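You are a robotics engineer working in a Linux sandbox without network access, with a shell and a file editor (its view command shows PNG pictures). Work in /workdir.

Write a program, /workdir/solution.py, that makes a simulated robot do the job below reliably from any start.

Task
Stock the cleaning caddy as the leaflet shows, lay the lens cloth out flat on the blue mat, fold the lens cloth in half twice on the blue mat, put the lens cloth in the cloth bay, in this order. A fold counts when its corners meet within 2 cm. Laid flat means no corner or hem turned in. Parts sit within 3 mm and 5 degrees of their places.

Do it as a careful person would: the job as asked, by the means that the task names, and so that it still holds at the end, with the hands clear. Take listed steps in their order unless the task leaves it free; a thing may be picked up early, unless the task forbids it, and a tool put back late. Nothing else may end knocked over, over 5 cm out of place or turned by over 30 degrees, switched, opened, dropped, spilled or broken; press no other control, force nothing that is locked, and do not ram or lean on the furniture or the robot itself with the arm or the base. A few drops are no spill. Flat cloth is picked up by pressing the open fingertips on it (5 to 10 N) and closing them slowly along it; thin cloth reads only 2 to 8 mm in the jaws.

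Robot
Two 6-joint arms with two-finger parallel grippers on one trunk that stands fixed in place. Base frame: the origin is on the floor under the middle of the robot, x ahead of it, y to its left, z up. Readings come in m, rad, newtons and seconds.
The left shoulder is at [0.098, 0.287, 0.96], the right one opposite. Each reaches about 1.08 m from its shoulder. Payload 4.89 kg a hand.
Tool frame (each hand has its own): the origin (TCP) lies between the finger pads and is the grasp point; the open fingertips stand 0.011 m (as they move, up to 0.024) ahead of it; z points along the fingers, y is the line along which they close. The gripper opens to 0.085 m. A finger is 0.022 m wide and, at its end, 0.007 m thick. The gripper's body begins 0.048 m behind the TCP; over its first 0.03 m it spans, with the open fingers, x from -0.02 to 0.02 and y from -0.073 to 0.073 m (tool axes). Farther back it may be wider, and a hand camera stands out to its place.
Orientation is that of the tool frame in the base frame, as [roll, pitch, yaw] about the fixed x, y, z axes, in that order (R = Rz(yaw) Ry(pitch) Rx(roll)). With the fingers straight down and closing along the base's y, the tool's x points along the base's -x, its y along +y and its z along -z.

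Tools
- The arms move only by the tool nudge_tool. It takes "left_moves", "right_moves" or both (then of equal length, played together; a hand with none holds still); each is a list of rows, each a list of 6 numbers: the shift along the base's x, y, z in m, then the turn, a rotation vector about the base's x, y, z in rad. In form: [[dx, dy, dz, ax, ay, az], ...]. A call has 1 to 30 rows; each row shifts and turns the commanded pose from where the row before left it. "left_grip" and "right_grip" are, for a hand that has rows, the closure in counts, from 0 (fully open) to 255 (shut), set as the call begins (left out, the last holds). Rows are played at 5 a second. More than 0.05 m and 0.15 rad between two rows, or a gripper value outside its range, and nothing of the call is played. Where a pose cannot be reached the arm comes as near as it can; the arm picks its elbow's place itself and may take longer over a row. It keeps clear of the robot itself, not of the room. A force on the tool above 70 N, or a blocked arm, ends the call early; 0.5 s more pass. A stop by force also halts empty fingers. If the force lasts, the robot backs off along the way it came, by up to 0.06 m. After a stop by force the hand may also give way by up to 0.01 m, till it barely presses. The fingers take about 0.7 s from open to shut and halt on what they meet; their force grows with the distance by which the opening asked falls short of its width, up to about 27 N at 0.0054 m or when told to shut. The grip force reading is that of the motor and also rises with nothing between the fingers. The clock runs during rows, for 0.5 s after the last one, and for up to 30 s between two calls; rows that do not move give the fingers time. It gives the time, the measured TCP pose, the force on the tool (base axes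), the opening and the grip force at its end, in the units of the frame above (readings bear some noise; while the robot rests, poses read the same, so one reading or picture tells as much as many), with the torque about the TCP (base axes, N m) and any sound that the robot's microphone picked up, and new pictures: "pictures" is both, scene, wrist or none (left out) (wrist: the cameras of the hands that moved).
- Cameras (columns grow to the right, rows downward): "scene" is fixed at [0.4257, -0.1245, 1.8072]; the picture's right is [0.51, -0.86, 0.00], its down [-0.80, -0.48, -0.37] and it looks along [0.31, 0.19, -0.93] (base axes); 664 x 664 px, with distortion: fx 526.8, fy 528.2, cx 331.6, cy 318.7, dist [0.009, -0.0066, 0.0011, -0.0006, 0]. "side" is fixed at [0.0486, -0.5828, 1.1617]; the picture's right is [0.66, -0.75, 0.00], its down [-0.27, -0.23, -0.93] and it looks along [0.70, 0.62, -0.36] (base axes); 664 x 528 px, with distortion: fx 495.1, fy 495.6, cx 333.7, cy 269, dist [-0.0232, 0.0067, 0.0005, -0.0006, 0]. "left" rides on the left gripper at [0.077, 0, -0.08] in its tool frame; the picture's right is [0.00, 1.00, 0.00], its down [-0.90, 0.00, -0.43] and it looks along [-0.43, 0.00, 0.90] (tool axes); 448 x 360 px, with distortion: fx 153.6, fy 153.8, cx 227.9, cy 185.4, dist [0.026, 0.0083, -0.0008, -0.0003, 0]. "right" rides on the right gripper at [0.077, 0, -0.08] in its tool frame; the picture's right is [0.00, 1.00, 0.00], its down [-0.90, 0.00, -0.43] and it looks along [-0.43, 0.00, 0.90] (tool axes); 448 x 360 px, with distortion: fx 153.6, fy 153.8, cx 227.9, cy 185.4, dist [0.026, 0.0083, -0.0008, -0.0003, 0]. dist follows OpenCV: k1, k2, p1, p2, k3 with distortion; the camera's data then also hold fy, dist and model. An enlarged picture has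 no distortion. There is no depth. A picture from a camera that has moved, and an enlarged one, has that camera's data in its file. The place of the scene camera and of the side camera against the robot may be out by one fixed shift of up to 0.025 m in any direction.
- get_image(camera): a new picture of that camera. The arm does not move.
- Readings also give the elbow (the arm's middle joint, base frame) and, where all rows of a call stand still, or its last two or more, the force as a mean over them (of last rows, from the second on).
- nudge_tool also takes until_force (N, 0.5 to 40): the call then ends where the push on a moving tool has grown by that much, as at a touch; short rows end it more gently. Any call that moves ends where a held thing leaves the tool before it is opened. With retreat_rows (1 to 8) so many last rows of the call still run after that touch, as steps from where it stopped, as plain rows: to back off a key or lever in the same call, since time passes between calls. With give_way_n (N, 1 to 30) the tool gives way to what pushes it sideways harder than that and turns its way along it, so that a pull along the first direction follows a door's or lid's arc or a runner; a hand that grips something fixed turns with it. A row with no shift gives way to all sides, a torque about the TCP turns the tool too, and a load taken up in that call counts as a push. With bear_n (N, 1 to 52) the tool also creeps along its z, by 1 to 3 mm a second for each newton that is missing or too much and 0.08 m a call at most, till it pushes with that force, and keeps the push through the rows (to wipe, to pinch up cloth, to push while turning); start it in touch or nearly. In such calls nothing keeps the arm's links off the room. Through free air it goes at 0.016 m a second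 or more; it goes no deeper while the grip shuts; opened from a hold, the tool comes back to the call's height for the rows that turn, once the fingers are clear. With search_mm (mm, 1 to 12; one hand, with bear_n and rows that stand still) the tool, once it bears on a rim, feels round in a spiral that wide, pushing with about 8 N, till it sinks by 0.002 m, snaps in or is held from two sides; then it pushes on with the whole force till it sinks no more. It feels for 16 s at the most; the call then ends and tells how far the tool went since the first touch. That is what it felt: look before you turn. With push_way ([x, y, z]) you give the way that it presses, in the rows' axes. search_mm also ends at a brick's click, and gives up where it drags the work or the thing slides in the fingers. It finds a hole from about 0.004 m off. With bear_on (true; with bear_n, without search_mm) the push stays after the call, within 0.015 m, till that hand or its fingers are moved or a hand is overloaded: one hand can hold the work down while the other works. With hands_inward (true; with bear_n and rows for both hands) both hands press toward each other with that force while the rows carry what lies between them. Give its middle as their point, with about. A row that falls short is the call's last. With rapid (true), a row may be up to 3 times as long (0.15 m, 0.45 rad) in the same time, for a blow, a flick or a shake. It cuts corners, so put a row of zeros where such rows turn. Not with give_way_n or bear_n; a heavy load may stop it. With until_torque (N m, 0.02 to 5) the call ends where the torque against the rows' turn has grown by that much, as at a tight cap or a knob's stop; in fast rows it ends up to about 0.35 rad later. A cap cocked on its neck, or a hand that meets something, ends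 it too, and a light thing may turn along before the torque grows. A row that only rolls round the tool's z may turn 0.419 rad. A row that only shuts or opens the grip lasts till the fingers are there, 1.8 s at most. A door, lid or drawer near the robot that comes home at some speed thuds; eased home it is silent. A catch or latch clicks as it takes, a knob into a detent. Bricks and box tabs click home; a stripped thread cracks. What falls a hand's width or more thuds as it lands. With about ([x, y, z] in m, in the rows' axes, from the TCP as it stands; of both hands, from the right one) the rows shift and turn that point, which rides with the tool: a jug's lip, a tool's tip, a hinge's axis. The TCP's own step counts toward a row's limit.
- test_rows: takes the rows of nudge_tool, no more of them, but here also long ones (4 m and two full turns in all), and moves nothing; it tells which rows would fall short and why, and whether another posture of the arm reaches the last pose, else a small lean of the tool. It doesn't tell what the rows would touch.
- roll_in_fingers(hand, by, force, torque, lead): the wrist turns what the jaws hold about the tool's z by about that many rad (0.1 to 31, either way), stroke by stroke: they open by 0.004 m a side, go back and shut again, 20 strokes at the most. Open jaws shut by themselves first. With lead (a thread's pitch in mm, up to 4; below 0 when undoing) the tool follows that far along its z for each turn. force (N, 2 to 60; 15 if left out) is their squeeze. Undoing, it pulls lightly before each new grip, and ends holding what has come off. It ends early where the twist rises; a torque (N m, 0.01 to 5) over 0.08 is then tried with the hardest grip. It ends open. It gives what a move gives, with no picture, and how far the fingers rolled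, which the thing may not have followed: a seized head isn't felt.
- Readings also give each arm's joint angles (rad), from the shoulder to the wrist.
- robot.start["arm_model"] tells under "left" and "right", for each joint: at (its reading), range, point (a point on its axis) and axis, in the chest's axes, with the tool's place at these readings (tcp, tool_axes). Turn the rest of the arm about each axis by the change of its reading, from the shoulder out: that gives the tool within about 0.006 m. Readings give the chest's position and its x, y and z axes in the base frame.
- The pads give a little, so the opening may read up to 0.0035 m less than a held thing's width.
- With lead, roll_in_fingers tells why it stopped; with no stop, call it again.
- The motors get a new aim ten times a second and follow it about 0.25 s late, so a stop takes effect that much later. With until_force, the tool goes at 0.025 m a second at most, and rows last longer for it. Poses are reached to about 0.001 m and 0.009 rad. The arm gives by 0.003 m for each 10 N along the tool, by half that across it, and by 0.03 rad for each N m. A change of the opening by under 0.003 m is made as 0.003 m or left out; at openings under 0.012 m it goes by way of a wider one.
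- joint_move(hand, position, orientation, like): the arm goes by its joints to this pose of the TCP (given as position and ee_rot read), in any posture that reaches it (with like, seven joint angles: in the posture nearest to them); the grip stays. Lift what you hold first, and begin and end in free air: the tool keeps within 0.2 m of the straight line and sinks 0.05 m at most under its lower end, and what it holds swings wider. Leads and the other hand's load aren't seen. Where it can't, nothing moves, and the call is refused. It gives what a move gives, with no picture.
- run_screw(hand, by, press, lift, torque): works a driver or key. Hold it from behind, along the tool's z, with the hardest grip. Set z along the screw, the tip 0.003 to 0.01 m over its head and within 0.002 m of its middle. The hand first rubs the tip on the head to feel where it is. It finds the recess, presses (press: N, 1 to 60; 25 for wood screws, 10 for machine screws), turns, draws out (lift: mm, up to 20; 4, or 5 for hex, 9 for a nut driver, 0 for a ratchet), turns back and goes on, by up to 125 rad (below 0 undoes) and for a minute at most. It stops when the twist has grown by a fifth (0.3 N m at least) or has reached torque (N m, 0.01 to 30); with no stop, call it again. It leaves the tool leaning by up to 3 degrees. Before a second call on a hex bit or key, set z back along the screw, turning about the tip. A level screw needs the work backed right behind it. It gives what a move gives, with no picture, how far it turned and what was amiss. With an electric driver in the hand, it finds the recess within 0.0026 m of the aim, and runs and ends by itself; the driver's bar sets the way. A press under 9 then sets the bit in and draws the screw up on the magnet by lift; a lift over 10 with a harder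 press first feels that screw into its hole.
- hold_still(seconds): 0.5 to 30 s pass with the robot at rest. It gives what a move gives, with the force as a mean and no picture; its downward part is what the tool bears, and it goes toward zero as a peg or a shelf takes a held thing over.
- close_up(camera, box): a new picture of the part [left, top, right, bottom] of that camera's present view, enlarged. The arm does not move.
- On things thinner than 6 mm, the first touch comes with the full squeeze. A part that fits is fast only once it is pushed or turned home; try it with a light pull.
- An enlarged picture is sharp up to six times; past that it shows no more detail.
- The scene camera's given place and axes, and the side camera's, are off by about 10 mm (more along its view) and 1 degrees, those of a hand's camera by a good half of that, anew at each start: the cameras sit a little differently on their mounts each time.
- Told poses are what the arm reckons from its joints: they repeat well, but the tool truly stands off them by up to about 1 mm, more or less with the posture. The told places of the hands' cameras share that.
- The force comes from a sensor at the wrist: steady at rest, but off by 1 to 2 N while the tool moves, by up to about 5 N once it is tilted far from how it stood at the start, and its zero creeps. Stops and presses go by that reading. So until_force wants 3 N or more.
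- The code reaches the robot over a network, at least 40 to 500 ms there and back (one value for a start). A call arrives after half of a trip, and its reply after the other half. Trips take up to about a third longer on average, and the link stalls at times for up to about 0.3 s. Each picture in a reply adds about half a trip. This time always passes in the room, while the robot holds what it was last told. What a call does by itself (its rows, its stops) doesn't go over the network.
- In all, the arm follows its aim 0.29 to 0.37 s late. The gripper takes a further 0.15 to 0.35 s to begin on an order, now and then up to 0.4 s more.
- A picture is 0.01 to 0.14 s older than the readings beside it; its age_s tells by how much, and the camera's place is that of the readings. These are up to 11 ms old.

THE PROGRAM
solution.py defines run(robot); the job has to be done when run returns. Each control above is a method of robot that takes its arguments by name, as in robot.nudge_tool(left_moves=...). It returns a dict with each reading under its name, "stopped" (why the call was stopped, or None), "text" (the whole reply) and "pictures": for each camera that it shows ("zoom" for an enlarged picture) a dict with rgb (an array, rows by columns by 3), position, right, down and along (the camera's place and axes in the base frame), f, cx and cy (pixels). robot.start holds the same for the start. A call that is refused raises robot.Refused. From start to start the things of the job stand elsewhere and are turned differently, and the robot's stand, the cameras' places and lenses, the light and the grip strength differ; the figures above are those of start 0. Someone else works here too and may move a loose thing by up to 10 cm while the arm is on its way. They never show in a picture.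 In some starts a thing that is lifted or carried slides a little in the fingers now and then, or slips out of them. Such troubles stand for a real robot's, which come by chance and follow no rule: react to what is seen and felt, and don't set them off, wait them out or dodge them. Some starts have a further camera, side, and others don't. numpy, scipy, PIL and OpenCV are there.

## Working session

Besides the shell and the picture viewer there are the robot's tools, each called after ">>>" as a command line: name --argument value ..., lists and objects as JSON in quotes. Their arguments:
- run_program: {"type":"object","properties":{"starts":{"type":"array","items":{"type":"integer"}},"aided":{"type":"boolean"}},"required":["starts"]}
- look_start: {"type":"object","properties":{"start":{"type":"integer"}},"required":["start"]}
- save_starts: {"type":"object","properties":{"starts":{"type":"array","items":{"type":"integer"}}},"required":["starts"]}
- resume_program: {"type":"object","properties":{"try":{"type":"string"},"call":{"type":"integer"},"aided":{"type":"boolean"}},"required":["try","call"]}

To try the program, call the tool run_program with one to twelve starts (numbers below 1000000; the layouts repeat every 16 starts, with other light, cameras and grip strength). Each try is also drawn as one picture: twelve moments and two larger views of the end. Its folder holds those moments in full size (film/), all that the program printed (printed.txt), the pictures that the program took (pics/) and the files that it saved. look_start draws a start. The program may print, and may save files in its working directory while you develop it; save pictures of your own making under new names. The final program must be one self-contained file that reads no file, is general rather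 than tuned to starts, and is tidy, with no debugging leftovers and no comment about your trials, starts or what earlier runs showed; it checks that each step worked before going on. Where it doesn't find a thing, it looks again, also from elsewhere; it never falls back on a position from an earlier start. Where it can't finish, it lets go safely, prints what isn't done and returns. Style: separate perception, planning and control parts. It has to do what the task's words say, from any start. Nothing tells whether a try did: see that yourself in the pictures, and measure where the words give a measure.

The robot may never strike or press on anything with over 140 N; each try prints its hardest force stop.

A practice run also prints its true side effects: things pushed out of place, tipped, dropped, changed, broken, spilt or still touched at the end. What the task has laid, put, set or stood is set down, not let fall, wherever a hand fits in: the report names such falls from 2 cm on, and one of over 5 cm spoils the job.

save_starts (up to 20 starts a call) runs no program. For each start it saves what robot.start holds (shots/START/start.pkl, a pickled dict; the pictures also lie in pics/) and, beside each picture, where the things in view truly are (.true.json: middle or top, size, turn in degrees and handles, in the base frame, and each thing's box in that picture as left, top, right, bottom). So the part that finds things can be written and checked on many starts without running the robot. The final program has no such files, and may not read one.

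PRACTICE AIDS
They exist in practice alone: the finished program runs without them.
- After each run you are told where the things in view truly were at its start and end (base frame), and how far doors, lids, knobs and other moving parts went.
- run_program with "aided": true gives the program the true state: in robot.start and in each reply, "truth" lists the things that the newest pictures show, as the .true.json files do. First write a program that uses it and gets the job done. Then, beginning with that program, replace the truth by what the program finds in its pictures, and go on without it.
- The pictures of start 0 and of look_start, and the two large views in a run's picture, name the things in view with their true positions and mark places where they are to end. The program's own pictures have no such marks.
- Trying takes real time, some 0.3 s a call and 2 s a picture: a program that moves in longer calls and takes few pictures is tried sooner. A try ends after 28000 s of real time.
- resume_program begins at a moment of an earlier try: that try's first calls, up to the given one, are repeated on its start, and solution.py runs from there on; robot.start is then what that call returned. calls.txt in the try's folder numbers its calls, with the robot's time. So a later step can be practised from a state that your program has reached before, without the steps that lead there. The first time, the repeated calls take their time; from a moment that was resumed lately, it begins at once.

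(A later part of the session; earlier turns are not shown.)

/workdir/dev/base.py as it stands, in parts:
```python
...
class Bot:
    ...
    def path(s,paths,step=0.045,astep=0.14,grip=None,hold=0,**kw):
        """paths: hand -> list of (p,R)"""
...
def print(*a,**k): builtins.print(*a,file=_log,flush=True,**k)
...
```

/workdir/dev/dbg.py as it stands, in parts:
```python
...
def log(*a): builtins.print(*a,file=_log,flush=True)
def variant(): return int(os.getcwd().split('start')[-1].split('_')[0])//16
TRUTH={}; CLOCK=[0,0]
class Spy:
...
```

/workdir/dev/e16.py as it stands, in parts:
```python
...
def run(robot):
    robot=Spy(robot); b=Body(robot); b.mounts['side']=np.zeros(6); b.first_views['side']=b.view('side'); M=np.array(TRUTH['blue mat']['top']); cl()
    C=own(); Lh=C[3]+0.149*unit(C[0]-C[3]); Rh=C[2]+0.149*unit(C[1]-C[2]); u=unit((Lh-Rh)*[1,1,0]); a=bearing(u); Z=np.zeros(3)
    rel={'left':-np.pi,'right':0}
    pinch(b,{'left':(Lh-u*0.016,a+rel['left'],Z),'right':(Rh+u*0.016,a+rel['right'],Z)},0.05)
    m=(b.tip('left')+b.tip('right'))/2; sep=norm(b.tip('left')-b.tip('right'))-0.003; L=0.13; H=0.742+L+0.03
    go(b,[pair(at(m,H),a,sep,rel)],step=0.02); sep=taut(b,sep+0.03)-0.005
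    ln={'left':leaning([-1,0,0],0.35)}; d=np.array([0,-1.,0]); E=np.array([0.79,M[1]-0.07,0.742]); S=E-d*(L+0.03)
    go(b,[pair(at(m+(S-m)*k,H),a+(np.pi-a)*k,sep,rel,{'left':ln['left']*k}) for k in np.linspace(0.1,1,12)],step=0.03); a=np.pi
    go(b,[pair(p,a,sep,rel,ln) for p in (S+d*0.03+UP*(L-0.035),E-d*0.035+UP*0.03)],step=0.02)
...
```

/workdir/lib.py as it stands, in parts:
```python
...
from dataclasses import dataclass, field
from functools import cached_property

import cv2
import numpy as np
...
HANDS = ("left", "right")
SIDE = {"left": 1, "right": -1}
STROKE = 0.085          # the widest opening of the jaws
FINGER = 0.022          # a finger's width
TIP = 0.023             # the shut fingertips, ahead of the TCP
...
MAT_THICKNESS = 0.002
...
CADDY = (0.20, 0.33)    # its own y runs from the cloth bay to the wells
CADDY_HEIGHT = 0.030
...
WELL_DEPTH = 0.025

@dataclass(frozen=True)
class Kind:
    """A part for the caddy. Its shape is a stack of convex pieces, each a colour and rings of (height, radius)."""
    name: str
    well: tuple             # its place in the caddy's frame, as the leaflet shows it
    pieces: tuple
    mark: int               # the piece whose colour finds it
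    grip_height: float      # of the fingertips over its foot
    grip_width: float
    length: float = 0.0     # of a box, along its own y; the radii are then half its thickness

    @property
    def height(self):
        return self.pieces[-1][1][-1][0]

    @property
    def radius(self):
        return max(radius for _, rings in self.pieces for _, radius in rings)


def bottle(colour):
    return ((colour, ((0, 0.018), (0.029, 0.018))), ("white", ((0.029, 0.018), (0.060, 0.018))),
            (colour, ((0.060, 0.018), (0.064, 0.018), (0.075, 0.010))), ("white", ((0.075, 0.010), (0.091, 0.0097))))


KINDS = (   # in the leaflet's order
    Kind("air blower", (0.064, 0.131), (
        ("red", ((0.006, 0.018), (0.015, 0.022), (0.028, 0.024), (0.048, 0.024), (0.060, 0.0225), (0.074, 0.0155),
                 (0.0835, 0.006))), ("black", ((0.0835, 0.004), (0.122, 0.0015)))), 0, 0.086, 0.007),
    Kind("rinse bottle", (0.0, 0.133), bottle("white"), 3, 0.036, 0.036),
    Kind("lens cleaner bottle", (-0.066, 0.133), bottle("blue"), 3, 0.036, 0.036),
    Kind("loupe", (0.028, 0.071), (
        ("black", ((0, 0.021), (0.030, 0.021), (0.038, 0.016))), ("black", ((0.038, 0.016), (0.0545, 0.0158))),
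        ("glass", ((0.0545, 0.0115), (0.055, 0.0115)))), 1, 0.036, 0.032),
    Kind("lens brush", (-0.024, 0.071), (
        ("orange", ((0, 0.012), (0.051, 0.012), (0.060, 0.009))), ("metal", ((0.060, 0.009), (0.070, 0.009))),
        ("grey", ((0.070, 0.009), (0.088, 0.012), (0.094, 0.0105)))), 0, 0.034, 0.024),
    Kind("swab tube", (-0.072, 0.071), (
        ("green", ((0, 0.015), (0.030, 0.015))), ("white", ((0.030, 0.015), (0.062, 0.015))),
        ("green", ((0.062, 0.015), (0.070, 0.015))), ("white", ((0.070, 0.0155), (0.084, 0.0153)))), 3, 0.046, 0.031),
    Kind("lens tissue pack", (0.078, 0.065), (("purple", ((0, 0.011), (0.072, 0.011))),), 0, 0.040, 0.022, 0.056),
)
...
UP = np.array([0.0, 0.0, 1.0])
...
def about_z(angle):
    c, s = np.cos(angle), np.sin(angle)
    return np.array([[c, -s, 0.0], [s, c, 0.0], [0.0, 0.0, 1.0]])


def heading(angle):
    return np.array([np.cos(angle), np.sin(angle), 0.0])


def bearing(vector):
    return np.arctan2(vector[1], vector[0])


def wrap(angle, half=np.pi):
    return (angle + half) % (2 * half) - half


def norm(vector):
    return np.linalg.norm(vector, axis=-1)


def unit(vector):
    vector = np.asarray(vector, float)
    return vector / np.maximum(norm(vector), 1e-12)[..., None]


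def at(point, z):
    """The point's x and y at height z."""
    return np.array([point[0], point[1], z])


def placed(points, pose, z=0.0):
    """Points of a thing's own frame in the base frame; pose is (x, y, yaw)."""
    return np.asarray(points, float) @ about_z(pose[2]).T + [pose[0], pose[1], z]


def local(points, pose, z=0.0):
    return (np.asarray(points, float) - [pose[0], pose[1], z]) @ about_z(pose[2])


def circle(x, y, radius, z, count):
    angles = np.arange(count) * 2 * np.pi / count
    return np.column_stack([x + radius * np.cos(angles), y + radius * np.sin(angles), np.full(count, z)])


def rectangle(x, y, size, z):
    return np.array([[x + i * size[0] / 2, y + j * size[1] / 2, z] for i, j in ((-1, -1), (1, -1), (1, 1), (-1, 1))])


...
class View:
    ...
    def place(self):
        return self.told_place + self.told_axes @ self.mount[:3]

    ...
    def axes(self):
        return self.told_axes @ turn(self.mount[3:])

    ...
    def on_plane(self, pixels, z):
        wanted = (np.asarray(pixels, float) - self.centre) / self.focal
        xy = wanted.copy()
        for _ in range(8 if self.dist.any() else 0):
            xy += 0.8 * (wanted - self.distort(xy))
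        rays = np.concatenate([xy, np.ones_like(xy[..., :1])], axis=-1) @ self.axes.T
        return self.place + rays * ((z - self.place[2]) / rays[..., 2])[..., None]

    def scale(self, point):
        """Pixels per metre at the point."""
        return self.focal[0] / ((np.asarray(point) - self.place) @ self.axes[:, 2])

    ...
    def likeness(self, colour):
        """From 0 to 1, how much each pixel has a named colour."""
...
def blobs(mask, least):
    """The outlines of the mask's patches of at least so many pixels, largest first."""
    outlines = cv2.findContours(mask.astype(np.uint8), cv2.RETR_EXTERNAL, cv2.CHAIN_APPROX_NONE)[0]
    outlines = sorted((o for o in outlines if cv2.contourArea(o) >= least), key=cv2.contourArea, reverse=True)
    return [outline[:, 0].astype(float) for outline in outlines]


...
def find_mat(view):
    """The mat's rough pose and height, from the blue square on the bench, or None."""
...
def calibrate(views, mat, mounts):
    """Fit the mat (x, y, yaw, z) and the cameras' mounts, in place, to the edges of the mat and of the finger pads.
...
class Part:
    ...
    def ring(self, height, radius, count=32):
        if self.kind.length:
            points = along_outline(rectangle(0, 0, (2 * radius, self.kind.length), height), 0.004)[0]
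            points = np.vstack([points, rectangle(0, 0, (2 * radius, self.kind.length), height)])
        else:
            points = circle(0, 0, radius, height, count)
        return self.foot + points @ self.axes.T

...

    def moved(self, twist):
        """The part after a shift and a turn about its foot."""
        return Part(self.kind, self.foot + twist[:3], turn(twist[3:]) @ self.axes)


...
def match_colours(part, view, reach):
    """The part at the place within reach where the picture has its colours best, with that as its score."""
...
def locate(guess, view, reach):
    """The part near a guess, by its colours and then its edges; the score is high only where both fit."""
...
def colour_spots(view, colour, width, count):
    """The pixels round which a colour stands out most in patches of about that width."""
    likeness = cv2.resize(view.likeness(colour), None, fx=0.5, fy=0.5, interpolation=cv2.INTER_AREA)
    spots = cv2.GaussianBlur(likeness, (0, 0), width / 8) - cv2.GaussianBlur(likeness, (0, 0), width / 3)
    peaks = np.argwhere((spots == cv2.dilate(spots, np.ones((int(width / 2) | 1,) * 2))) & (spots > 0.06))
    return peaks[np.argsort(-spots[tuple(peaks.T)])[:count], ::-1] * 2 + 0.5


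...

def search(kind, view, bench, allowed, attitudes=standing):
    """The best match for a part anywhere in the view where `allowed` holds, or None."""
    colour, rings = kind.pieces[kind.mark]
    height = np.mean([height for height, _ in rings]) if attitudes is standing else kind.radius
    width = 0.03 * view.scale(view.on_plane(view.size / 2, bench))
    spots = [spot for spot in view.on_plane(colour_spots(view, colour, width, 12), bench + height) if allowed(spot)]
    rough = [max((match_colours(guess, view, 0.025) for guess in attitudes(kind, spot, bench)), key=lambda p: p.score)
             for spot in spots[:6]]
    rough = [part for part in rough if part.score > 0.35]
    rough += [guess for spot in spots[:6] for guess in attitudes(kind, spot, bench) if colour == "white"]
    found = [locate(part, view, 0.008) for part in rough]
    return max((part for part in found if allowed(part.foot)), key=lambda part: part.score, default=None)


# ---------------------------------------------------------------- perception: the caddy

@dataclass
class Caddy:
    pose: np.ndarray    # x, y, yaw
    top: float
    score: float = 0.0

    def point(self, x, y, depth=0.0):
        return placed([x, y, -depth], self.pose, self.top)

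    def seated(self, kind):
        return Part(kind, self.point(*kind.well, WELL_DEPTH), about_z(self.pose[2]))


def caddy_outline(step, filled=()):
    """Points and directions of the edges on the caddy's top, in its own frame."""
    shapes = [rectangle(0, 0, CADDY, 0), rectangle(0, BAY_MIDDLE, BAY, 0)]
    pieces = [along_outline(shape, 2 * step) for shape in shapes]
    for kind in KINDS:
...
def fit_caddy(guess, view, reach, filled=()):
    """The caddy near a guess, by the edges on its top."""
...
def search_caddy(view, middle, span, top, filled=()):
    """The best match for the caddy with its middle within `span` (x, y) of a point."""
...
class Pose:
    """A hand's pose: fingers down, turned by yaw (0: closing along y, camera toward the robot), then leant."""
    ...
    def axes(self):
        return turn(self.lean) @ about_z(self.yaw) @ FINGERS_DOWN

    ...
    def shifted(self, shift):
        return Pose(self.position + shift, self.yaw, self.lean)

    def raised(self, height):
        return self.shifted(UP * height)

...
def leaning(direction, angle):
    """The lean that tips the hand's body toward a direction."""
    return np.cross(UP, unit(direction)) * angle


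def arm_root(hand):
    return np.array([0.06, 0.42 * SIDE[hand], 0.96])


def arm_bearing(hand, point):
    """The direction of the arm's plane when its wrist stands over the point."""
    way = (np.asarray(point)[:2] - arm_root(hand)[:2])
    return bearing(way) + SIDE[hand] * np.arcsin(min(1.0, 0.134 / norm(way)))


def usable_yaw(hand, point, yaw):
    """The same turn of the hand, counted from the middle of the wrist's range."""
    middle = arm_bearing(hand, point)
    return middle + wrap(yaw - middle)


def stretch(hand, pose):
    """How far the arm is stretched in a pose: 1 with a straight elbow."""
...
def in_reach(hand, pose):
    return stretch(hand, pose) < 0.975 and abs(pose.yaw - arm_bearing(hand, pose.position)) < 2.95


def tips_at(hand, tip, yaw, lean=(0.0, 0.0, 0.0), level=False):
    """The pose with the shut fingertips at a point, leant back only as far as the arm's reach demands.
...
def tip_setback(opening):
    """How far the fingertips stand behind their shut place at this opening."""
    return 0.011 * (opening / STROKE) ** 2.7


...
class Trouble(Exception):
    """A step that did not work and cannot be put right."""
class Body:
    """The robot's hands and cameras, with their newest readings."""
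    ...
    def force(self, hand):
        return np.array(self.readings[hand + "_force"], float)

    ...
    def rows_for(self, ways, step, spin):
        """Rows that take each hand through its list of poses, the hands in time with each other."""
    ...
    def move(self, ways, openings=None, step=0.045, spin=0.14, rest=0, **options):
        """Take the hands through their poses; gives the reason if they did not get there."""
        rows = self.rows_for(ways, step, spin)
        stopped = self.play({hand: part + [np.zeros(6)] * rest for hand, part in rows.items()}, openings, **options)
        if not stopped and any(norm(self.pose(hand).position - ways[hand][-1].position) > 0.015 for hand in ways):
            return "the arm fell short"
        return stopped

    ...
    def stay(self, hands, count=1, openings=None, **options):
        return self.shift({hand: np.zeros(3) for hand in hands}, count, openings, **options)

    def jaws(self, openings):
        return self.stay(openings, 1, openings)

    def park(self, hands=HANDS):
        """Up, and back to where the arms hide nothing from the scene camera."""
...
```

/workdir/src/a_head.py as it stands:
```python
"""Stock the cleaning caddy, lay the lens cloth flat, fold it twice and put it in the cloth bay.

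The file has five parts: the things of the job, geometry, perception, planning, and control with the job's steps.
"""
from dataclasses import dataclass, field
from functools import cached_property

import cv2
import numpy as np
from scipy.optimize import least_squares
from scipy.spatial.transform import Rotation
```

```bash
cd /workdir; python3 - <<'E'
s=open('src/f_parts.py').read()
a=s.index('def search(kind')
s=s[:a]+'''def search(kind, view, bench, allowed, attitudes=standing):
    """The best match for a part anywhere in the view where `allowed` holds, or None."""
    width = 0.03 * view.scale(view.on_plane(view.size / 2, bench))
    marks = {colour: rings[-1][0] - 0.004 for colour, rings in kind.pieces if colour not in ("metal", "glass")}
    rough = []
    for colour, height in marks.items():
        height = height if attitudes is standing else kind.radius
        spots = [spot for spot in view.on_plane(colour_spots(view, colour, width, 20), bench + height) if allowed(spot)]
        for spot in spots[:8 // len(marks) + 2]:
            guesses = attitudes(kind, spot, bench)
            rough.append(max((match_colours(guess, view, 0.025) for guess in guesses), key=lambda part: part.score))
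            if colour == "white" and attitudes is standing:
                rough.append(match_colours(guesses[0], view, 0.0))
    rough.sort(key=lambda part: -part.score)
    found = [locate(part, view, 0.005) for part in rough[:10] if part.score > 0.4]
    return max((part for part in found if allowed(part.foot)), key=lambda part: part.score, default=None)


def survey(kinds, views, bench, allowed):
    """Where these kinds stand, the plainest first, each keeping the others off its place."""
    found = {}

    def free(spot):
        return allowed(spot) and all(norm((spot - part.foot)[:2]) > 0.025 for part in found.values())

    for kind in sorted(kinds, key=lambda kind: sum(colour == "white" for colour, _ in kind.pieces)):
        parts = [search(kind, view, bench, free) for view in views]
        part = max(filter(None, parts), key=lambda part: part.score, default=None)
        if part and part.score > SURE:
            found[kind] = part
    return found

'''
s=s.replace("@dataclass\nclass Part:","SURE = 0.45     # the least score of a true match\n\n\n@dataclass\nclass Part:")
s=s.replace('''    def moved(self, twist):''','''    def distance(self, points):
        """How far points lie outside the part."""
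        x, y, z = np.moveaxis((points - self.foot) @ self.axes, -1, 0)
        gaps = []
        for _, rings in self.kind.pieces:
            radius = max(radius for _, radius in rings)
            aside = np.maximum(abs(x) - radius, abs(y) - self.kind.length / 2) if self.kind.length else np.hypot(x, y) - radius
            beyond = np.maximum(rings[0][0] - z, z - rings[-1][0])
            gaps.append(np.where((aside > 0) & (beyond > 0), np.hypot(aside, beyond), np.maximum(aside, beyond)))
        return np.min(gaps, axis=0)

    def moved(self, twist):''')
open('src/f_parts.py','w').write(s)
s=open('src/b_things.py').read()
s=s.replace("    mark: int               # the piece whose colour finds it\n","")
s=s.replace("0.0015)))), 0, 0.086","0.0015)))), 0.086").replace('bottle("white"), 3, ','bottle("white"), ').replace('bottle("blue"), 3, ','bottle("blue"), ')
s=s.replace("0.0115)))), 1, 0.036","0.0115)))), 0.036").replace("0.0105)))), 0, 0.034","0.0105)))), 0.034").replace("0.0153)))), 3, 0.046","0.0153)))), 0.046").replace("0.011))),), 0, 0.040","0.011))),), 0.040")
open('src/b_things.py','w').write(s)
E
cat > src/n_stock.py <<'E'

# ---------------------------------------------------------------- planning: taking and placing the parts

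def hand_points(opening):
    """Points on the outside of a hand, in the tool frame."""
    tip, half = TIP - tip_setback(opening), opening / 2
    sections = np.array([(0.011, half + 0.008, tip), (0.011, half + 0.014, tip - 0.016), (0.014, half + 0.022, tip - 0.037),
                         (0.020, min(half + 0.04, 0.073), -0.035), (0.020, 0.060 + half * 0.3, -0.048), (0.040, 0.06, -0.08)])
    sections = np.vstack([sections, (sections[1:] + sections[:-1]) / 2])
    points = [section * (i, j, 1) for section in sections for i in (-1, 0, 1) for j in (-1, 1)]
    points += [(x, y, tip) for x in (-0.011, 0.011) for y in (-half, half)]
    points += [(x, y, z) for x, z in ((-0.02, -0.048), (0.02, -0.048), (-0.04, -0.08), (0.045, -0.07)) for y in (-0.03, 0, 0.03)]
    points += [(x, y, -0.062) for x in (0.06, 0.08, 0.10) for y in (-0.025, 0, 0.025)]
    return np.array(points)


def clearance(points, obstacles):
    return min((part.distance(points).min() for part in obstacles), default=1.0)


def hand_clearance(pose, opening, obstacles):
    return clearance(pose.position + hand_points(opening) @ pose.axes.T, obstacles)


def pitched(position, yaw, pitch):
    """A pose leant about the line along which the fingers close; above 0 the camera comes underneath."""
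    return Pose(np.asarray(position, float), yaw, leaning(-heading(yaw), pitch))


def holding(kind, foot, yaw, pitch):
    """The pose that holds an upright part with its foot at a point."""
    pose = pitched(foot + UP * (kind.grip_height + 0.010 + FINGER / 2 * abs(np.sin(pitch))), yaw, pitch)
    return pose.shifted(-(TIP - tip_setback(kind.grip_width) - 0.010) * pose.axes[:, 2])


def jaws_round(kind, play=0.007):
    return kind.grip_width + 2 * play


@dataclass
class Transfer:
    take_yaw: float
    put_yaw: float
    pitch: float


def plan_transfer(hand, part, seat, obstacles):
    """The turns of the hand that take a part and set it down at a seat with the most room, or None."""
    kind, plans = part.kind, []

    def options(place, pitch, play):
        middle = arm_bearing(hand, place.foot)
        yaws = middle + np.linspace(-2.8, 2.8, 41)
        if kind.length:
            yaws = [usable_yaw(hand, place.foot, bearing(place.axes[:, 1]) + half) for half in (0, np.pi)]
        poses = [holding(kind, place.foot, yaw, pitch) for yaw in yaws]
        return [(pose.yaw, hand_clearance(pose, jaws_round(kind, play), obstacles)) for pose in poses
                if in_reach(hand, pose.raised(0.06))]

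    for pitch in kind.pitches:
        for (take, room_a), (put, room_b) in product(options(part, pitch, 0.007), options(seat, pitch, 0.004)):
            room = min(room_a, 0.015) + min(room_b, 0.012) + 3 * min(room_a, room_b, 0.004)
            plans.append((room - 0.0012 * (abs(put - take) + 0.5 * abs(put)) - 0.015 * abs(pitch), Transfer(take, put, pitch)))
    return max(plans, key=lambda plan: plan[0])[1] if plans else None


def carry_way(kind, plan, start, goal, floor, obstacles):
    """The lowest level way from one foot's place to another that clears everything."""
    shares = np.linspace(0, 1, int(max(norm(goal - start) / 0.02, abs(plan.put_yaw - plan.take_yaw) / 0.15)) + 2)
    for height in np.arange(floor, floor + 0.13, 0.01):
        feet = [at(start + share * (goal - start), height) for share in shares]
        poses = [holding(kind, foot, plan.take_yaw + share * (plan.put_yaw - plan.take_yaw), plan.pitch)
                 for foot, share in zip(feet, shares)]
        swept = np.vstack([pose.position + hand_points(kind.grip_width) @ pose.axes.T for pose in poses])
        reach = np.hypot(kind.radius, kind.length / 2)
        body = np.vstack([circle(*foot[:2], reach, height + up, 12) for foot in feet for up in (0, 0.025)])
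        if clearance(swept, obstacles) > 0.012 and clearance(body, obstacles) > 0.009:
            break
    return poses


# ---------------------------------------------------------------- planning: moving the caddy

CADDY_GRIPS = (     # place in the caddy's frame, turn of the hand against it, width, opening
    ((0.028, 0.040), 0.0, 0.0235, 0.038),
    ((0.0, -0.163), 0.0, 0.004, 0.026),
    ((0.098, -0.015), np.pi / 2, 0.004, 0.026),
    ((-0.098, -0.015), np.pi / 2, 0.004, 0.026),
)


def caddy_gap(pose, points):
    """How far the nearest of some points lies outside the caddy's footprint."""
    outside = abs(local(points, pose)[:, :2]) - np.array(CADDY) / 2
    return np.where(outside.max(axis=1) > 0, norm(np.maximum(outside, 0)), outside.max(axis=1)).min()


def stocking_place(mat, occupied):
    """A pose on the mat, wells toward the parts, where the left hand reaches them best."""
    best = None
    for x, y, yaw in product(np.arange(-0.11, 0.01, 0.02), np.arange(-0.14, 0.03, 0.02), np.arange(-0.1, 0.35, 0.1)):
        pose = np.array([*placed([x, y, 0], mat)[:2], mat[2] + yaw])
        if caddy_gap(pose, occupied) < 0.035 or local(placed(rectangle(0, 0, CADDY, 0), pose), mat)[:, 0].min() < -0.215:
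            continue
        wells = placed([(*kind.well, 0) for kind in KINDS], pose)
        cost = max(0.86, norm(wells[:, :2] - arm_root("left")[:2]).max()) + 0.05 * abs(yaw) + 0.05 * abs(y + 0.03)
        if best is None or cost < best[0]:
            best = cost, pose
    return best and best[1]


def caddy_route(start, goal, mat):
    """Poses that take the caddy to a goal; a wide turn is made where there is room for it, beside the mat's middle."""
    turning = wrap(goal[2] - start[2])
    stops = [start, np.array([*goal[:2], start[2] + turning])]
    if abs(turning) > 0.5:
        x, y = local(at(start, 0), mat)[:2]
        spot = placed([np.clip(x, -0.06, 0.0), np.clip(y, -0.3, -0.17), 0], mat)[:2]
        stops[1:1] = [np.array([*spot, start[2]]), np.array([*spot, start[2] + turning])]
    return [a + (b - a) * share for a, b in zip(stops, stops[1:])
            for share in np.linspace(0, 1, int(max(norm((b - a)[:2]) / 0.03, abs(b[2] - a[2]) / 0.12)) + 2)[1:]]


def plan_drag(hand, caddy, route, filled, obstacles):
    """The grip on the caddy that follows most of the route with the least twist on the fingers.

    Gives the hand's poses from the grip on, the width held and the opening, or None.
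    """
    plans = []
    for (spot, twist, width, opening), half in product(CADDY_GRIPS, (0, np.pi)):
        tip = caddy.point(*spot, 0.020)
        first = tips_at(hand, tip, usable_yaw(hand, tip, caddy.pose[2] + twist + half), level=True)
        if not in_reach(hand, first) or hand_clearance(first, opening, obstacles) < 0.004 or (width > 0.01 and filled):
            continue
        poses = [first]
        for pose in route:
            turned = about_z(pose[2] - caddy.pose[2])
            step = Pose(placed(local(first.position, caddy.pose), pose), first.yaw + pose[2] - caddy.pose[2], turned @ first.lean)
            if not in_reach(hand, step):
                break
            poses.append(step)
        way = local(at(route[-1], 0), caddy.pose)
        lever = np.array([-spot[0], 0.055 - spot[1], 0])
        twisting = abs(np.cross(lever, unit(way))[2]) + norm(lever) * min(1.0, abs(route[-1][2] - caddy.pose[2]))
        plans.append((len(poses) / len(route) - 2 * twisting - 0.01 * abs(first.yaw), poses, width, opening))
    return max(plans, key=lambda plan: plan[0])[1:] if plans else None

E
cat > src/t_stock.py <<'E'

# ---------------------------------------------------------------- the job: getting to know the bench

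DOWN = [0.0, 0.0, -1.0]


class Bench:
    """What is known of the things on the bench, and the looks that bring it up to date."""

    def __init__(self, body):
        self.body = body
        self.mat = None
        self.caddy = None
        self.loose = {}
        self.stocked = []

    @property
    def height(self):
        return self.mat[3] - MAT_THICKNESS

    def point(self, x, y, z=0.0):
        """A point given from the middle of the mat."""
        return placed([x, y, z], self.mat, self.mat[3])

    def on_bench(self, point):
        x, y, _ = local(point, self.mat)
        return -0.25 < x < 0.3 and abs(y) < 0.8

    def obstacles(self, without=None):
        parts = [*self.loose.values(), *map(self.caddy.seated, self.stocked)]
        return [part for part in parts if part.kind is not without]

    def measure(self):
        """Find the mat, and from it and the fingers how the cameras truly sit."""
        body = self.body
        for _ in range(3):
            body.park()
            self.mat = find_mat(body.view("scene"))
            if self.mat is None:
                continue
            views = [body.view("scene", self.point(0, 0), 0.3)]
            for x, y, z, yaw in ((-0.12, 0.22, 0.26, -1.4), (-0.1, 0.17, 0.22, 0.0), (-0.1, 0.14, 0.22, 1.4)):
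                body.move({hand: [Pose(self.point(x, SIDE[hand] * y, z), SIDE[hand] * yaw)] for hand in HANDS},
                          {hand: STROKE for hand in HANDS}, rest=1)
                views += [body.view(hand) for hand in HANDS]
            if calibrate(views, self.mat, body.mounts) > 0.12:
                return
        raise Trouble("the blue mat was not found")

    def look_for_caddy(self):
        body = self.body
        body.park()
        for attempt in range(3):
            rough = search_caddy(body.view("scene"), self.point(0, -0.25), (0.22, 0.45), self.mat[3] + CADDY_HEIGHT - 0.001, self.stocked)
            caddy = fit_caddy(rough, body.view("scene", rough.point(0, 0), 0.22), 0.004, self.stocked)
            if caddy.score > 0.7:
                self.caddy = caddy
                return
            view = self.look_down("right", self.point(-0.1, -0.2 * attempt))
            caddy = search_caddy(view, self.point(0, -0.25), (0.22, 0.45), rough.top, self.stocked)
            body.park()
            if caddy.score > 0.6:
                self.caddy = caddy
                return
        raise Trouble("the caddy was not found")

    def look_down(self, hand, point, yaw=np.pi * 0.9):
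        """A hand's picture of the bench round a point, from high above it."""
        self.body.move({hand: [tips_at(hand, at(point, self.height + 0.25), SIDE[hand] * -yaw)]}, {hand: STROKE}, rest=1)
        return self.body.view(hand)

    def check_caddy(self, view):
        """Bring the caddy's pose up to date from a hand's view; tells whether it was seen."""
        caddy = fit_caddy(self.caddy, view, 0.008, self.stocked)
        if caddy.score < 0.45:
            caddy = search_caddy(view, self.caddy.pose, (0.13, 0.13), self.caddy.top, self.stocked)
        if caddy.score >= 0.45:
            self.caddy = caddy
        return caddy.score >= 0.45

    def beside_caddy(self, point):
        return self.on_bench(point) and caddy_gap(self.caddy.pose, point[None]) > 0.005

    def look_for_parts(self):
        """Find all parts that are not in the caddy: by the scene camera, then from the hand."""
        wanted = [kind for kind in KINDS if kind not in self.stocked]
        self.body.park()
        views = [self.body.view("scene", self.point(-0.02, 0.4), 0.3)]
        self.loose = survey(wanted, views, self.height, self.beside_caddy)
        for look in (lambda: self.body.view("scene", self.point(0, 0), 0.3),
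                     lambda: self.body.view("scene", self.point(0, -0.4), 0.3),
                     lambda: self.look_down("left", self.point(-0.1, 0.25)),
                     lambda: self.look_down("left", self.point(-0.1, 0.5))):
            if len(self.loose) == len(wanted):
                break
            views.append(look())
            self.loose = survey(wanted, views, self.height, self.beside_caddy)

    def cloth_points(self):
        view = self.body.view("scene")
        outlines = blobs(view.likeness("yellow") > 0.6, 300)
        return view.on_plane(outlines[0], self.height + 0.01) if outlines else np.zeros((0, 3))


# ---------------------------------------------------------------- the job: stocking the caddy

def move_caddy(body, bench, goal, slack):
    """Take the caddy by a wall with the right hand and bring it to a pose."""
    for _ in range(5):
        if norm((bench.caddy.pose - goal)[:2]) < slack and abs(wrap(bench.caddy.pose[2] - goal[2])) < 10 * slack:
            return
        for _ in range(3):
            before = bench.caddy
            plan = plan_drag("right", before, caddy_route(before.pose, goal, bench.mat), bench.stocked, bench.obstacles())
            if plan is None:
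                raise Trouble("no grip on the caddy is free")
            poses, width, opening = plan
            body.move({"right": [tips_at("right", poses[0].tip + UP * 0.13, poses[0].yaw, poses[0].lean)]}, {"right": opening}, rest=1)
            if not bench.check_caddy(body.view("right")):
                bench.look_for_caddy()
            elif norm((bench.caddy.pose - before.pose)[:2]) < 0.01:
                break
        poses, width, opening = plan_drag("right", bench.caddy, caddy_route(bench.caddy.pose, goal, bench.mat), bench.stocked, bench.obstacles())
        body.move({"right": [poses[0].raised(0.03)]}, {"right": opening}, step=0.03)
        if not body.move({"right": poses[:1]}, until_force=8):
            body.jaws({"right": 0.0})
            log('grip',body.opening('right'),width)
            if abs(body.opening("right") - width) < 0.005:
                lift = 0.004 if width > 0.01 else 0.001
                body.move({"right": [pose.raised(lift) for pose in poses]}, step=0.032, spin=0.13)
                log('dragged',body.force('right'),body.readings['right_wrist_torque'],body.opening('right'))
                body.move({"right": [at_height(body.pose("right"), poses[0].position[2])]}, step=0.003)
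            body.jaws({"right": opening})
        now = body.pose("right")
        body.move({"right": [now.raised(0.03), tips_at("right", now.tip + UP * 0.13, now.yaw, now.lean)]})
        bench.look_for_caddy()
        cad(bench,'after drag',goal)
    raise Trouble("the caddy could not be brought to its place")


def at_height(pose, z):
    return pose.raised(z - pose.position[2])


def hover_over(body, bench, pose, opening):
    """Go over all that stands on the bench to a place above a pose."""
    now, ceiling = body.pose("left"), bench.height + 0.155
    ceiling = min(ceiling, max(part.foot[2] + part.kind.height for part in bench.obstacles()) + 0.025)
    way = [tips_at("left", at(p.tip, max(ceiling, p.tip[2])), p.yaw, p.lean) for p in (now, pose)]
    return body.move({"left": way}, {"left": opening}, rest=1)


def take_part(body, bench, kind):
    """Grip a part with the left hand; gives the plan for its transfer, or None if it was not where it was thought."""
    part = bench.loose[kind]
    plan = plan_transfer("left", part, bench.caddy.seated(kind), bench.obstacles(kind))
    if plan is None:
        raise Trouble(f"the {kind.name} or its well is out of reach")
    hover_over(body, bench, holding(kind, part.foot, plan.take_yaw, plan.pitch), jaws_round(kind))
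    seen = locate(part, body.view("left", part.foot + UP * kind.height / 2, 0.075), 0.012)
    err(seen,'seen'); log('  plan',plan,hand_clearance(holding(kind, part.foot, plan.take_yaw, plan.pitch),jaws_round(kind),bench.obstacles(kind)))
    if seen.score < SURE:
        return None
    bench.loose[kind] = seen
    if kind.length:
        plan.take_yaw += wrap(bearing(seen.axes[:, 1]) - plan.take_yaw, np.pi / 2)
    grip = holding(kind, seen.foot, plan.take_yaw, plan.pitch)
    body.move({"left": [at_height(grip, body.pose("left").position[2] - 0.012), grip]}, step=0.025)
    body.jaws({"left": 0.0})
    log('  grip',body.opening('left'),body.readings['left_finger_force'],body.force('left'),body.pose('left').position-grip.position)
    if abs(body.opening("left") - kind.grip_width) > 0.005 + 0.01:
        body.jaws({"left": jaws_round(kind)})
        return None
    return plan


def put_part(body, bench, kind, plan):
    """Carry the held part to its well and stand it in; tells whether it went home."""
    start = bench.loose.pop(kind).foot
    seat = bench.caddy.seated(kind)
    way = carry_way(kind, plan, start, seat.foot, bench.caddy.top + 0.012, bench.obstacles())
    log('  carry at',way[0].position[2],max(stretch('left',p) for p in way))
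    over = holding(kind, at(seat.foot, bench.caddy.top + 0.012), plan.put_yaw, plan.pitch)
    stopped = body.move({"left": way[:1] + way[2:-1:2] + [way[-1], over]}, step=0.042, spin=0.31/2.2, rest=1)
    if stopped or body.opening("left") < kind.grip_width / 2:
        return False
    ok=bench.check_caddy(body.view("left")); cad(bench,'  wrist %s'%ok); body.view("left", over.position - UP * 0.04, 0.07)
    seat = bench.caddy.seated(kind)
    if kind.length:
        plan.put_yaw += wrap(bench.caddy.pose[2] + np.pi / 2 - plan.put_yaw, np.pi / 2)
    home = holding(kind, seat.foot, plan.put_yaw, plan.pitch)
    log('  held off',np.array(TRUTH[kind.name]['centre'])-UP*kind.height/2-(body.pose('left').position-home.position+seat.foot),TRUTH[kind.name]['tilt'])
    body.move({"left": [home.raised(WELL_DEPTH + 0.005)]}, step=0.01)
    body.move({"left": [home.raised(-0.004)]}, step=0.005, until_force=4)
    log('  depth left',body.pose('left').position-home.position,body.force('left'))
    if body.pose("left").position[2] - home.position[2] > 0.012:
        body.stay(["left"], 3, bear_n=8, search_mm=5, push_way=DOWN)
        log('  searched',body.pose('left').position-home.position,body.force('left'))
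        if body.pose("left").position[2] - home.position[2] > 0.005:
            body.move({"left": [at_height(body.pose("left"), home.position[2] - 0.004)]}, step=0.005, until_force=5)
    body.jaws({"left": jaws_round(kind, 0.004)})
    body.move({"left": [body.pose("left").raised(kind.height - kind.grip_height + 0.02)]}, step=0.03, rest=1)
    seen = locate(seat, body.view("left", seat.foot + UP * kind.height * 0.7, 0.075), 0.004)
    err(seen,'  seated'); log('  off seat',seen.foot-seat.foot)
    bench.stocked.append(kind)
    return True


def stock_caddy(body, bench):
    bench.look_for_caddy()
    bench.look_for_parts()
    cad(bench,'first'); [err(p,'survey') for p in bench.loose.values()]
    occupied = np.vstack([bench.cloth_points()] + [part.ring(0, part.kind.radius) for part in bench.loose.values()])
    move_caddy(body, bench, stocking_place(bench.mat, occupied), 0.02)
    for kind in KINDS:
        for _ in range(4):
            if kind not in bench.loose:
                bench.look_for_parts()
            plan = kind in bench.loose and take_part(body, bench, kind)
            if plan and put_part(body, bench, kind, plan):
                break
            log('FAILED',kind.name)
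            bench.look_for_parts()
    bench.look_for_caddy()
    move_caddy(body, bench, np.array([*bench.point(-0.05, -0.44)[:2], bench.mat[2]]), 0.025)

E
python3 - <<'E'
s=open('/workdir/src/a_head.py').read().replace("cached_property\n","cached_property\nfrom itertools import product\n");open('/workdir/src/a_head.py','w').write(s)
s=open('/workdir/src/b_things.py').read()
s=s.replace("    length: float = 0.0 ","    length: float = 0.0 ").replace("half its thickness\n","half its thickness\n    pitches: tuple = (0.0, 0.25, -0.25)     # leans of the hand that may hold it\n")
open('/workdir/src/b_things.py','w').write(s)
E
cat >> dev/dbg.py <<'E'
def err(p,tag):
    t=TRUTH[p.kind.name]; log('[%d %.0f]'%(CLOCK[1],CLOCK[0]),tag,p.kind.name,'%.2f'%p.score,np.round((p.foot+p.axes[:,2]*p.kind.height/2-t['centre'])*1000,1),'tilt',t['tilt'])
def cad(b,tag,goal=None):
    t=TRUTH['cleaning caddy']; c=b.caddy
    log('[%d %.0f]'%(CLOCK[1],CLOCK[0]),tag,'caddy %.2f'%c.score,c.pose,'top %.4f'%c.top,'err',np.round((c.pose[:2]-t['centre'][:2])*1000,1),round(np.degrees(c.pose[2])-t['yaw'],1),goal)
VIEWS=[]
_view=Body.view
def _v(self,camera,*a):
    v=_view(self,camera,*a); VIEWS.append((CLOCK[1],camera,v,dict(TRUTH))); return v
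Body.view=_v
def dump(bench=None):
    out=[dict(call=c,camera=k,rgb=v.rgb.astype(np.uint8),position=v.told_place,right=v.told_axes[:,0],down=v.told_axes[:,1],along=v.told_axes[:,2],f=v.focal[0],fy=v.focal[1],cx=v.centre[0]+.5,cy=v.centre[1]+.5,dist=v.dist,mount=v.mount,hand=v.hand and (v.hand.position,v.hand.axes,v.hand.opening),truth=t) for c,k,v,t in VIEWS]
    pickle.dump(dict(views=out,mat=bench and bench.mat),open('views.pkl','wb'))
E
cat > dev/e17.py <<'E'
def sample_clearance(robot,b):
    rng=np.random.default_rng(variant()*16+int(os.getcwd().split('start')[-1])); out=[]
    for k in range(120):
        m=np.array([rng.uniform(0.7,0.9),rng.uniform(-0.2,0.2),rng.uniform(0.76,0.95)]); a=rng.uniform(-0.1,np.pi+0.1); sep=rng.choice([0.09,0.12,0.2,0.27])
        g={h:tips_at(h,m+SIDE[h]*heading(a)*sep/2,usable_yaw(h,m,a-np.pi*(h=='left')+rng.choice([0,0,0,np.pi])),leaning(heading(rng.uniform(0,6.3)),rng.choice([0,0.2,0.4]))) for h in HANDS}
        if not all(in_reach(h,g[h]) for h in HANDS): continue
        rows=b.rows_for({h:[g[h].shifted([-0.05,SIDE[h]*0.25,0.0]),g[h]] for h in HANDS},1,1.2)
        n=len(rows['left']); rows={h:rows[h][:-1]+[rows[h][-1]/10]*10 for h in HANDS}
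        t=robot.test_rows(**{h+'_moves':[r.tolist() for r in x] for h,x in rows.items()})['text']
        out.append((n-1,{h:(g[h].position,g[h].yaw,g[h].lean) for h in HANDS},t))
    pickle.dump(out,open('clear.pkl','wb'))
def run(robot):
    global KINDS
    import dataclasses
    robot=Spy(robot); body=Body(robot); bench=Bench(body); n=int(os.getcwd().split('start')[-1])
    if n%3==1: KINDS=(dataclasses.replace(KINDS[0],grip_height=0.054,grip_width=0.046),)+KINDS[1:]
    if n%3==2: KINDS=(dataclasses.replace(KINDS[0],grip_height=0.036,grip_width=0.048,pitches=(-0.6,)),)+KINDS[1:]
    try:
        bench.measure(); log(bench.mat,TRUTH['blue mat']['top'])
        stock_caddy(body,bench)
    except Trouble as e: log('TROUBLE',e)
    finally: dump(bench)
    if n%4==0: body.park(); sample_clearance(robot,body)
E
./build.sh dev/dbg.py dev/e17.py; python3 dev/t8.py | grep -E "bottle|swab" | cut -c1-80
cat > dev/t9.py <<'E'
import sys; sys.path.insert(0,'/workdir')
from lib import *
import json,time
np.set_printoptions(precision=3,suppress=True,linewidth=170)
for s in range(16):
    T={t['name']:t for t in json.load(open(f'/workdir/shots/{s}/pics/000_scene.true.json'))['things']}
    mat=np.array([*T['blue mat']['top'][:2],0,0.742]); c=T['cleaning caddy']; cad=Caddy(np.array([*c['centre'][:2],np.radians(c['yaw'])]),0.772)
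    loose={k:Part(k,at(T[k.name]['centre'],0.74),about_z(np.radians(T[k.name]['yaw']+90))) for k in KINDS if k.name in T}
    occ=np.vstack([np.array(T['lens cloth']['corners'])]+[p.ring(0,p.kind.radius) for p in loose.values()]); t0=time.time()
    g=stocking_place(mat,occ); r=caddy_route(cad.pose,g,mat); p=plan_drag('right',cad,r,[],list(loose.values())); 
    print(s,g-mat[:3],len(r)+1,len(p[0]),p[1],'%.2fs'%(time.time()-t0),end=' | '); cad=Caddy(g,0.772); st=[]; t0=time.time()
    for k in list(loose):
        part=loose.pop(k); ob=list(loose.values())+st; seat=cad.seated(k); pl=plan_transfer('left',part,seat,ob)
        if pl is None: print('NONE',end=' '); continue
        w=carry_way(k,pl,part.foot,seat.foot,0.784,ob)
        print('%.0f/%.0f p%.1f s%.2f'%(1000*min(.099,hand_clearance(holding(k,part.foot,pl.take_yaw,pl.pitch),jaws_round(k),ob)),1000*min(.099,hand_clearance(holding(k,seat.foot,pl.put_yaw,pl.pitch),jaws_round(k,.004),ob)),pl.pitch,max(stretch('left',q) for q in w)),end=', '); st.append(seat)
    g=np.array([mat[0]-0.05,mat[1]-0.44,0]); r=caddy_route(cad.pose,g,mat); p=plan_drag('right',cad,r,KINDS,st); print(len(r)+1,len(p[0]),'%.1fs'%(time.time()-t0))
E
python3 dev/t9.py
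```

```text
  rinse bottle         0.65 [-0.4  0.3] false 0.38 wrist 0.87 [ 0.4 -0.6] 0.12s 
  lens cleaner bottle  0.63 [0.1 0.9] false 0.18 wrist 0.74 [1.1 0.1] 0.11s  
  swab tube            0.75 [-0.6  0.5] false 0.36 wrist 0.76 [ 0.2 -0.4] 0.09s 
  rinse bottle         0.69 [0.9 1.2] false 0.25 wrist 0.86 [ 1.  -0.5] 0.11s  (
  lens cleaner bottle  0.62 [0.6 0.7] false 0.33 wrist 0.06 [  4.6 -21.8] 0.10s 
  swab tube            0.76 [0.8 1. ] false 0.40 wrist 0.21 [1.9 0.6] 0.11s  
  rinse bottle         0.53 [0.5 0.5] false 0.32 wrist 0.75 [1.  0.2] 0.11s  (np
  lens cleaner bottle  0.75 [0.3 1.1] false 0.20 wrist 0.21 [1.5 1.8] 0.08s  
  swab tube            0.80 [0.2 0.5] false 0.33 wrist 0.65 [ 0.7 -0.6] 0.10s  
  rinse bottle         0.70 [1.2 0.9] false 0.32 wrist 0.79 [1.7 0.2] 0.12s  (np
  lens cleaner bottle  0.73 [0.8 0.7] false 0.17 wrist 0.00 [-0.1  2.4] 0.11s  
  swab tube            0.74 [0.5 0.1] false 0.44 wrist 0.50 [0.8 0.4] 0.11s  
  rinse bottle         0.93 [-1.6 -1.2] false 0.55 wrist 0.89 [ 0.  -0.8] 0.11s 
  lens cleaner bottle  0.65 [-1.4 -0.5] false 0.42 wrist 0.63 [-0.2  0.3] 0.11s 
  swab tube            0.72 [-1.8 -0.5] false 0.60 wrist 0.71 [0.3 0.5] 0.09s  
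  rinse bottle         0.73 [0.5 1.7] false 0.27 wrist 0.88 [0.6 1.1] 0.11s  (np
  lens cleaner bottle  0.62 [-0.1  1.1] false 0.32 wrist 0.79 [0.1 0. ] 0.12s  
  swab tube            0.76 [0.2 1.6] false 0.42 wrist 0.76 [1.  2.3] 0.09s  
0 [-0.11 -0.04  0.  ] 10 10 0.0235 0.02s | 53/99 p0.0 s0.86, 26/26 p0.0 s0.78, 78/39 p0.0 s0.80, 28/14 p0.0 s0.88, 41/9 p0.0 s0.81, 73/14 p0.0 s0.77, 99/6 p0.0 s0.93, 15 15 0.9s
1 [-0.11  0.02  0.  ] 15 15 0.004 0.03s | 67/71 p0.0 s0.91, 26/26 p0.0 s0.80, 17/37 p0.0 s0.87, 31/18 p0.0 s0.89, 60/9 p0.0 s0.84, 99/12 p0.0 s0.86, 34/6 p0.0 s0.96, 17 17 0.8s
2 [-0.11 -0.02  0.  ] 14 14 0.0235 0.03s | 38/99 p0.0 s0.95, 17/25 p0.0 s0.85, 33/39 p0.0 s0.78, 82/13 p0.0 s0.94, 99/9 p0.0 s0.94, 77/14 p0.0 s0.84, 99/6 p-0.2 s0.96, 16 16 0.8s
3 [-0.11  0.02  0.  ] 37 27 0.0235 0.04s | 43/83 p0.0 s0.96, 44/26 p0.0 s0.87, 25/39 p0.0 s0.89, 20/13 p0.0 s0.94, 19/9 p0.0 s0.89, 99/13 p0.0 s0.85, 44/6 p-0.2 s0.97, 17 17 0.8s
4 [-0.11 -0.02  0.  ] 24 24 0.0235 0.03s | 72/98 p0.0 s0.90, 30/26 p0.0 s0.80, 16/32 p0.0 s0.85, 18/12 p0.0 s0.89, 58/9 p0.0 s0.83, 99/13 p0.0 s0.79, 99/6 p0.0 s0.95, 16 16 0.8s
5 [-0.11 -0.02  0.  ] 30 30 0.0235 0.03s | 40/99 p0.0 s0.90, 25/26 p0.0 s0.80, 36/39 p0.0 s0.81, 48/12 p0.0 s0.90, 41/9 p0.0 s0.83, 70/13 p0.0 s0.79, 99/6 p0.0 s0.95, 16 16 0.8s
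6 [-0.11 -0.04  0.  ] 38 38 0.004 0.03s | 69/99 p0.0 s0.84, 21/14 p0.0 s0.77, 29/39 p0.0 s0.76, 19/16 p0.0 s0.84, 58/9 p0.0 s0.78, 19/12 p0.0 s0.74, 52/6 p0.0 s0.91, 15 15 0.8s
7 [-0.07 -0.06  0.3 ] 33 30 0.0235 0.03s | 51/69 p0.2 s0.92, 18/26 p0.0 s0.93, 32/13 p0.0 s0.88, 99/9 p-0.2 s0.97, 21/10 p0.0 s0.97, 35/14 p0.0 s0.95, NONE 14 14 0.7s
8 [-0.11 -0.02  0.  ] 19 19 0.0235 0.03s | 89/85 p0.0 s0.90, 17/25 p0.0 s0.80, 59/39 p0.0 s0.75, 99/12 p0.0 s0.90, 38/9 p0.0 s0.83, 61/13 p0.0 s0.82, 99/6 p0.0 s0.95, 16 16 0.8s
9 [-0.11 -0.02  0.  ] 23 23 0.0235 0.03s | 59/93 p0.0 s0.90, 22/26 p0.0 s0.80, 27/39 p0.0 s0.74, 23/12 p0.0 s0.89, 28/9 p0.0 s0.83, 70/13 p0.0 s0.81, 59/6 p0.0 s0.95, 16 16 0.8s
10 [-0.11 -0.04  0.  ] 32 32 0.0235 0.03s | 81/99 p0.0 s0.88, 16/26 p0.0 s0.80, 16/36 p0.0 s0.71, 37/14 p0.0 s0.87, 56/9 p0.0 s0.81, 44/14 p0.0 s0.77, 99/6 p0.0 s0.93, 15 15 0.8s
11 [-0.11  0.    0.  ] 13 13 0.0235 0.02s | 79/77 p0.0 s0.94, 28/26 p0.0 s0.86, 18/21 p0.0 s0.85, 52/14 p0.0 s0.92, 21/10 p0.0 s0.87, 27/13 p0.0 s0.83, 99/6 p0.0 s0.99, 16 16 0.8s
12 [-0.11 -0.04  0.  ] 13 13 0.0235 0.03s | 38/99 p0.0 s0.86, 16/24 p0.0 s0.75, 15/25 p0.0 s0.73, 82/16 p0.0 s0.84, 20/9 p0.0 s0.78, 56/12 p0.0 s0.74, 99/6 p0.0 s0.91, 15 15 0.8s
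13 [-0.11 -0.02  0.  ] 32 32 0.0235 0.03s | 99/88 p0.0 s0.90, 16/15 p0.0 s0.80, 24/39 p0.0 s0.73, 82/12 p0.0 s0.89, 16/9 p0.0 s0.88, 35/13 p0.0 s0.81, 54/6 p0.0 s0.95, 16 16 0.8s
14 [-0.11 -0.02  0.  ] 27 27 0.0235 0.03s | 58/92 p0.0 s0.88, 21/23 p0.0 s0.80, 17/32 p0.0 s0.74, 33/12 p0.0 s0.89, 42/9 p0.0 s0.83, 99/13 p0.0 s0.79, 99/6 p0.0 s0.95, 16 16 0.8s
15 [-0.11  0.    0.  ] 35 26 0.0235 0.03s | 59/66 p0.0 s0.97, 34/26 p0.0 s0.89, 24/39 p0.0 s0.80, 21/12 p0.0 s0.96, 21/9 p0.0 s0.90, 99/13 p0.0 s0.86, 70/6 p0.2 s0.98, 16 16 0.8s
```

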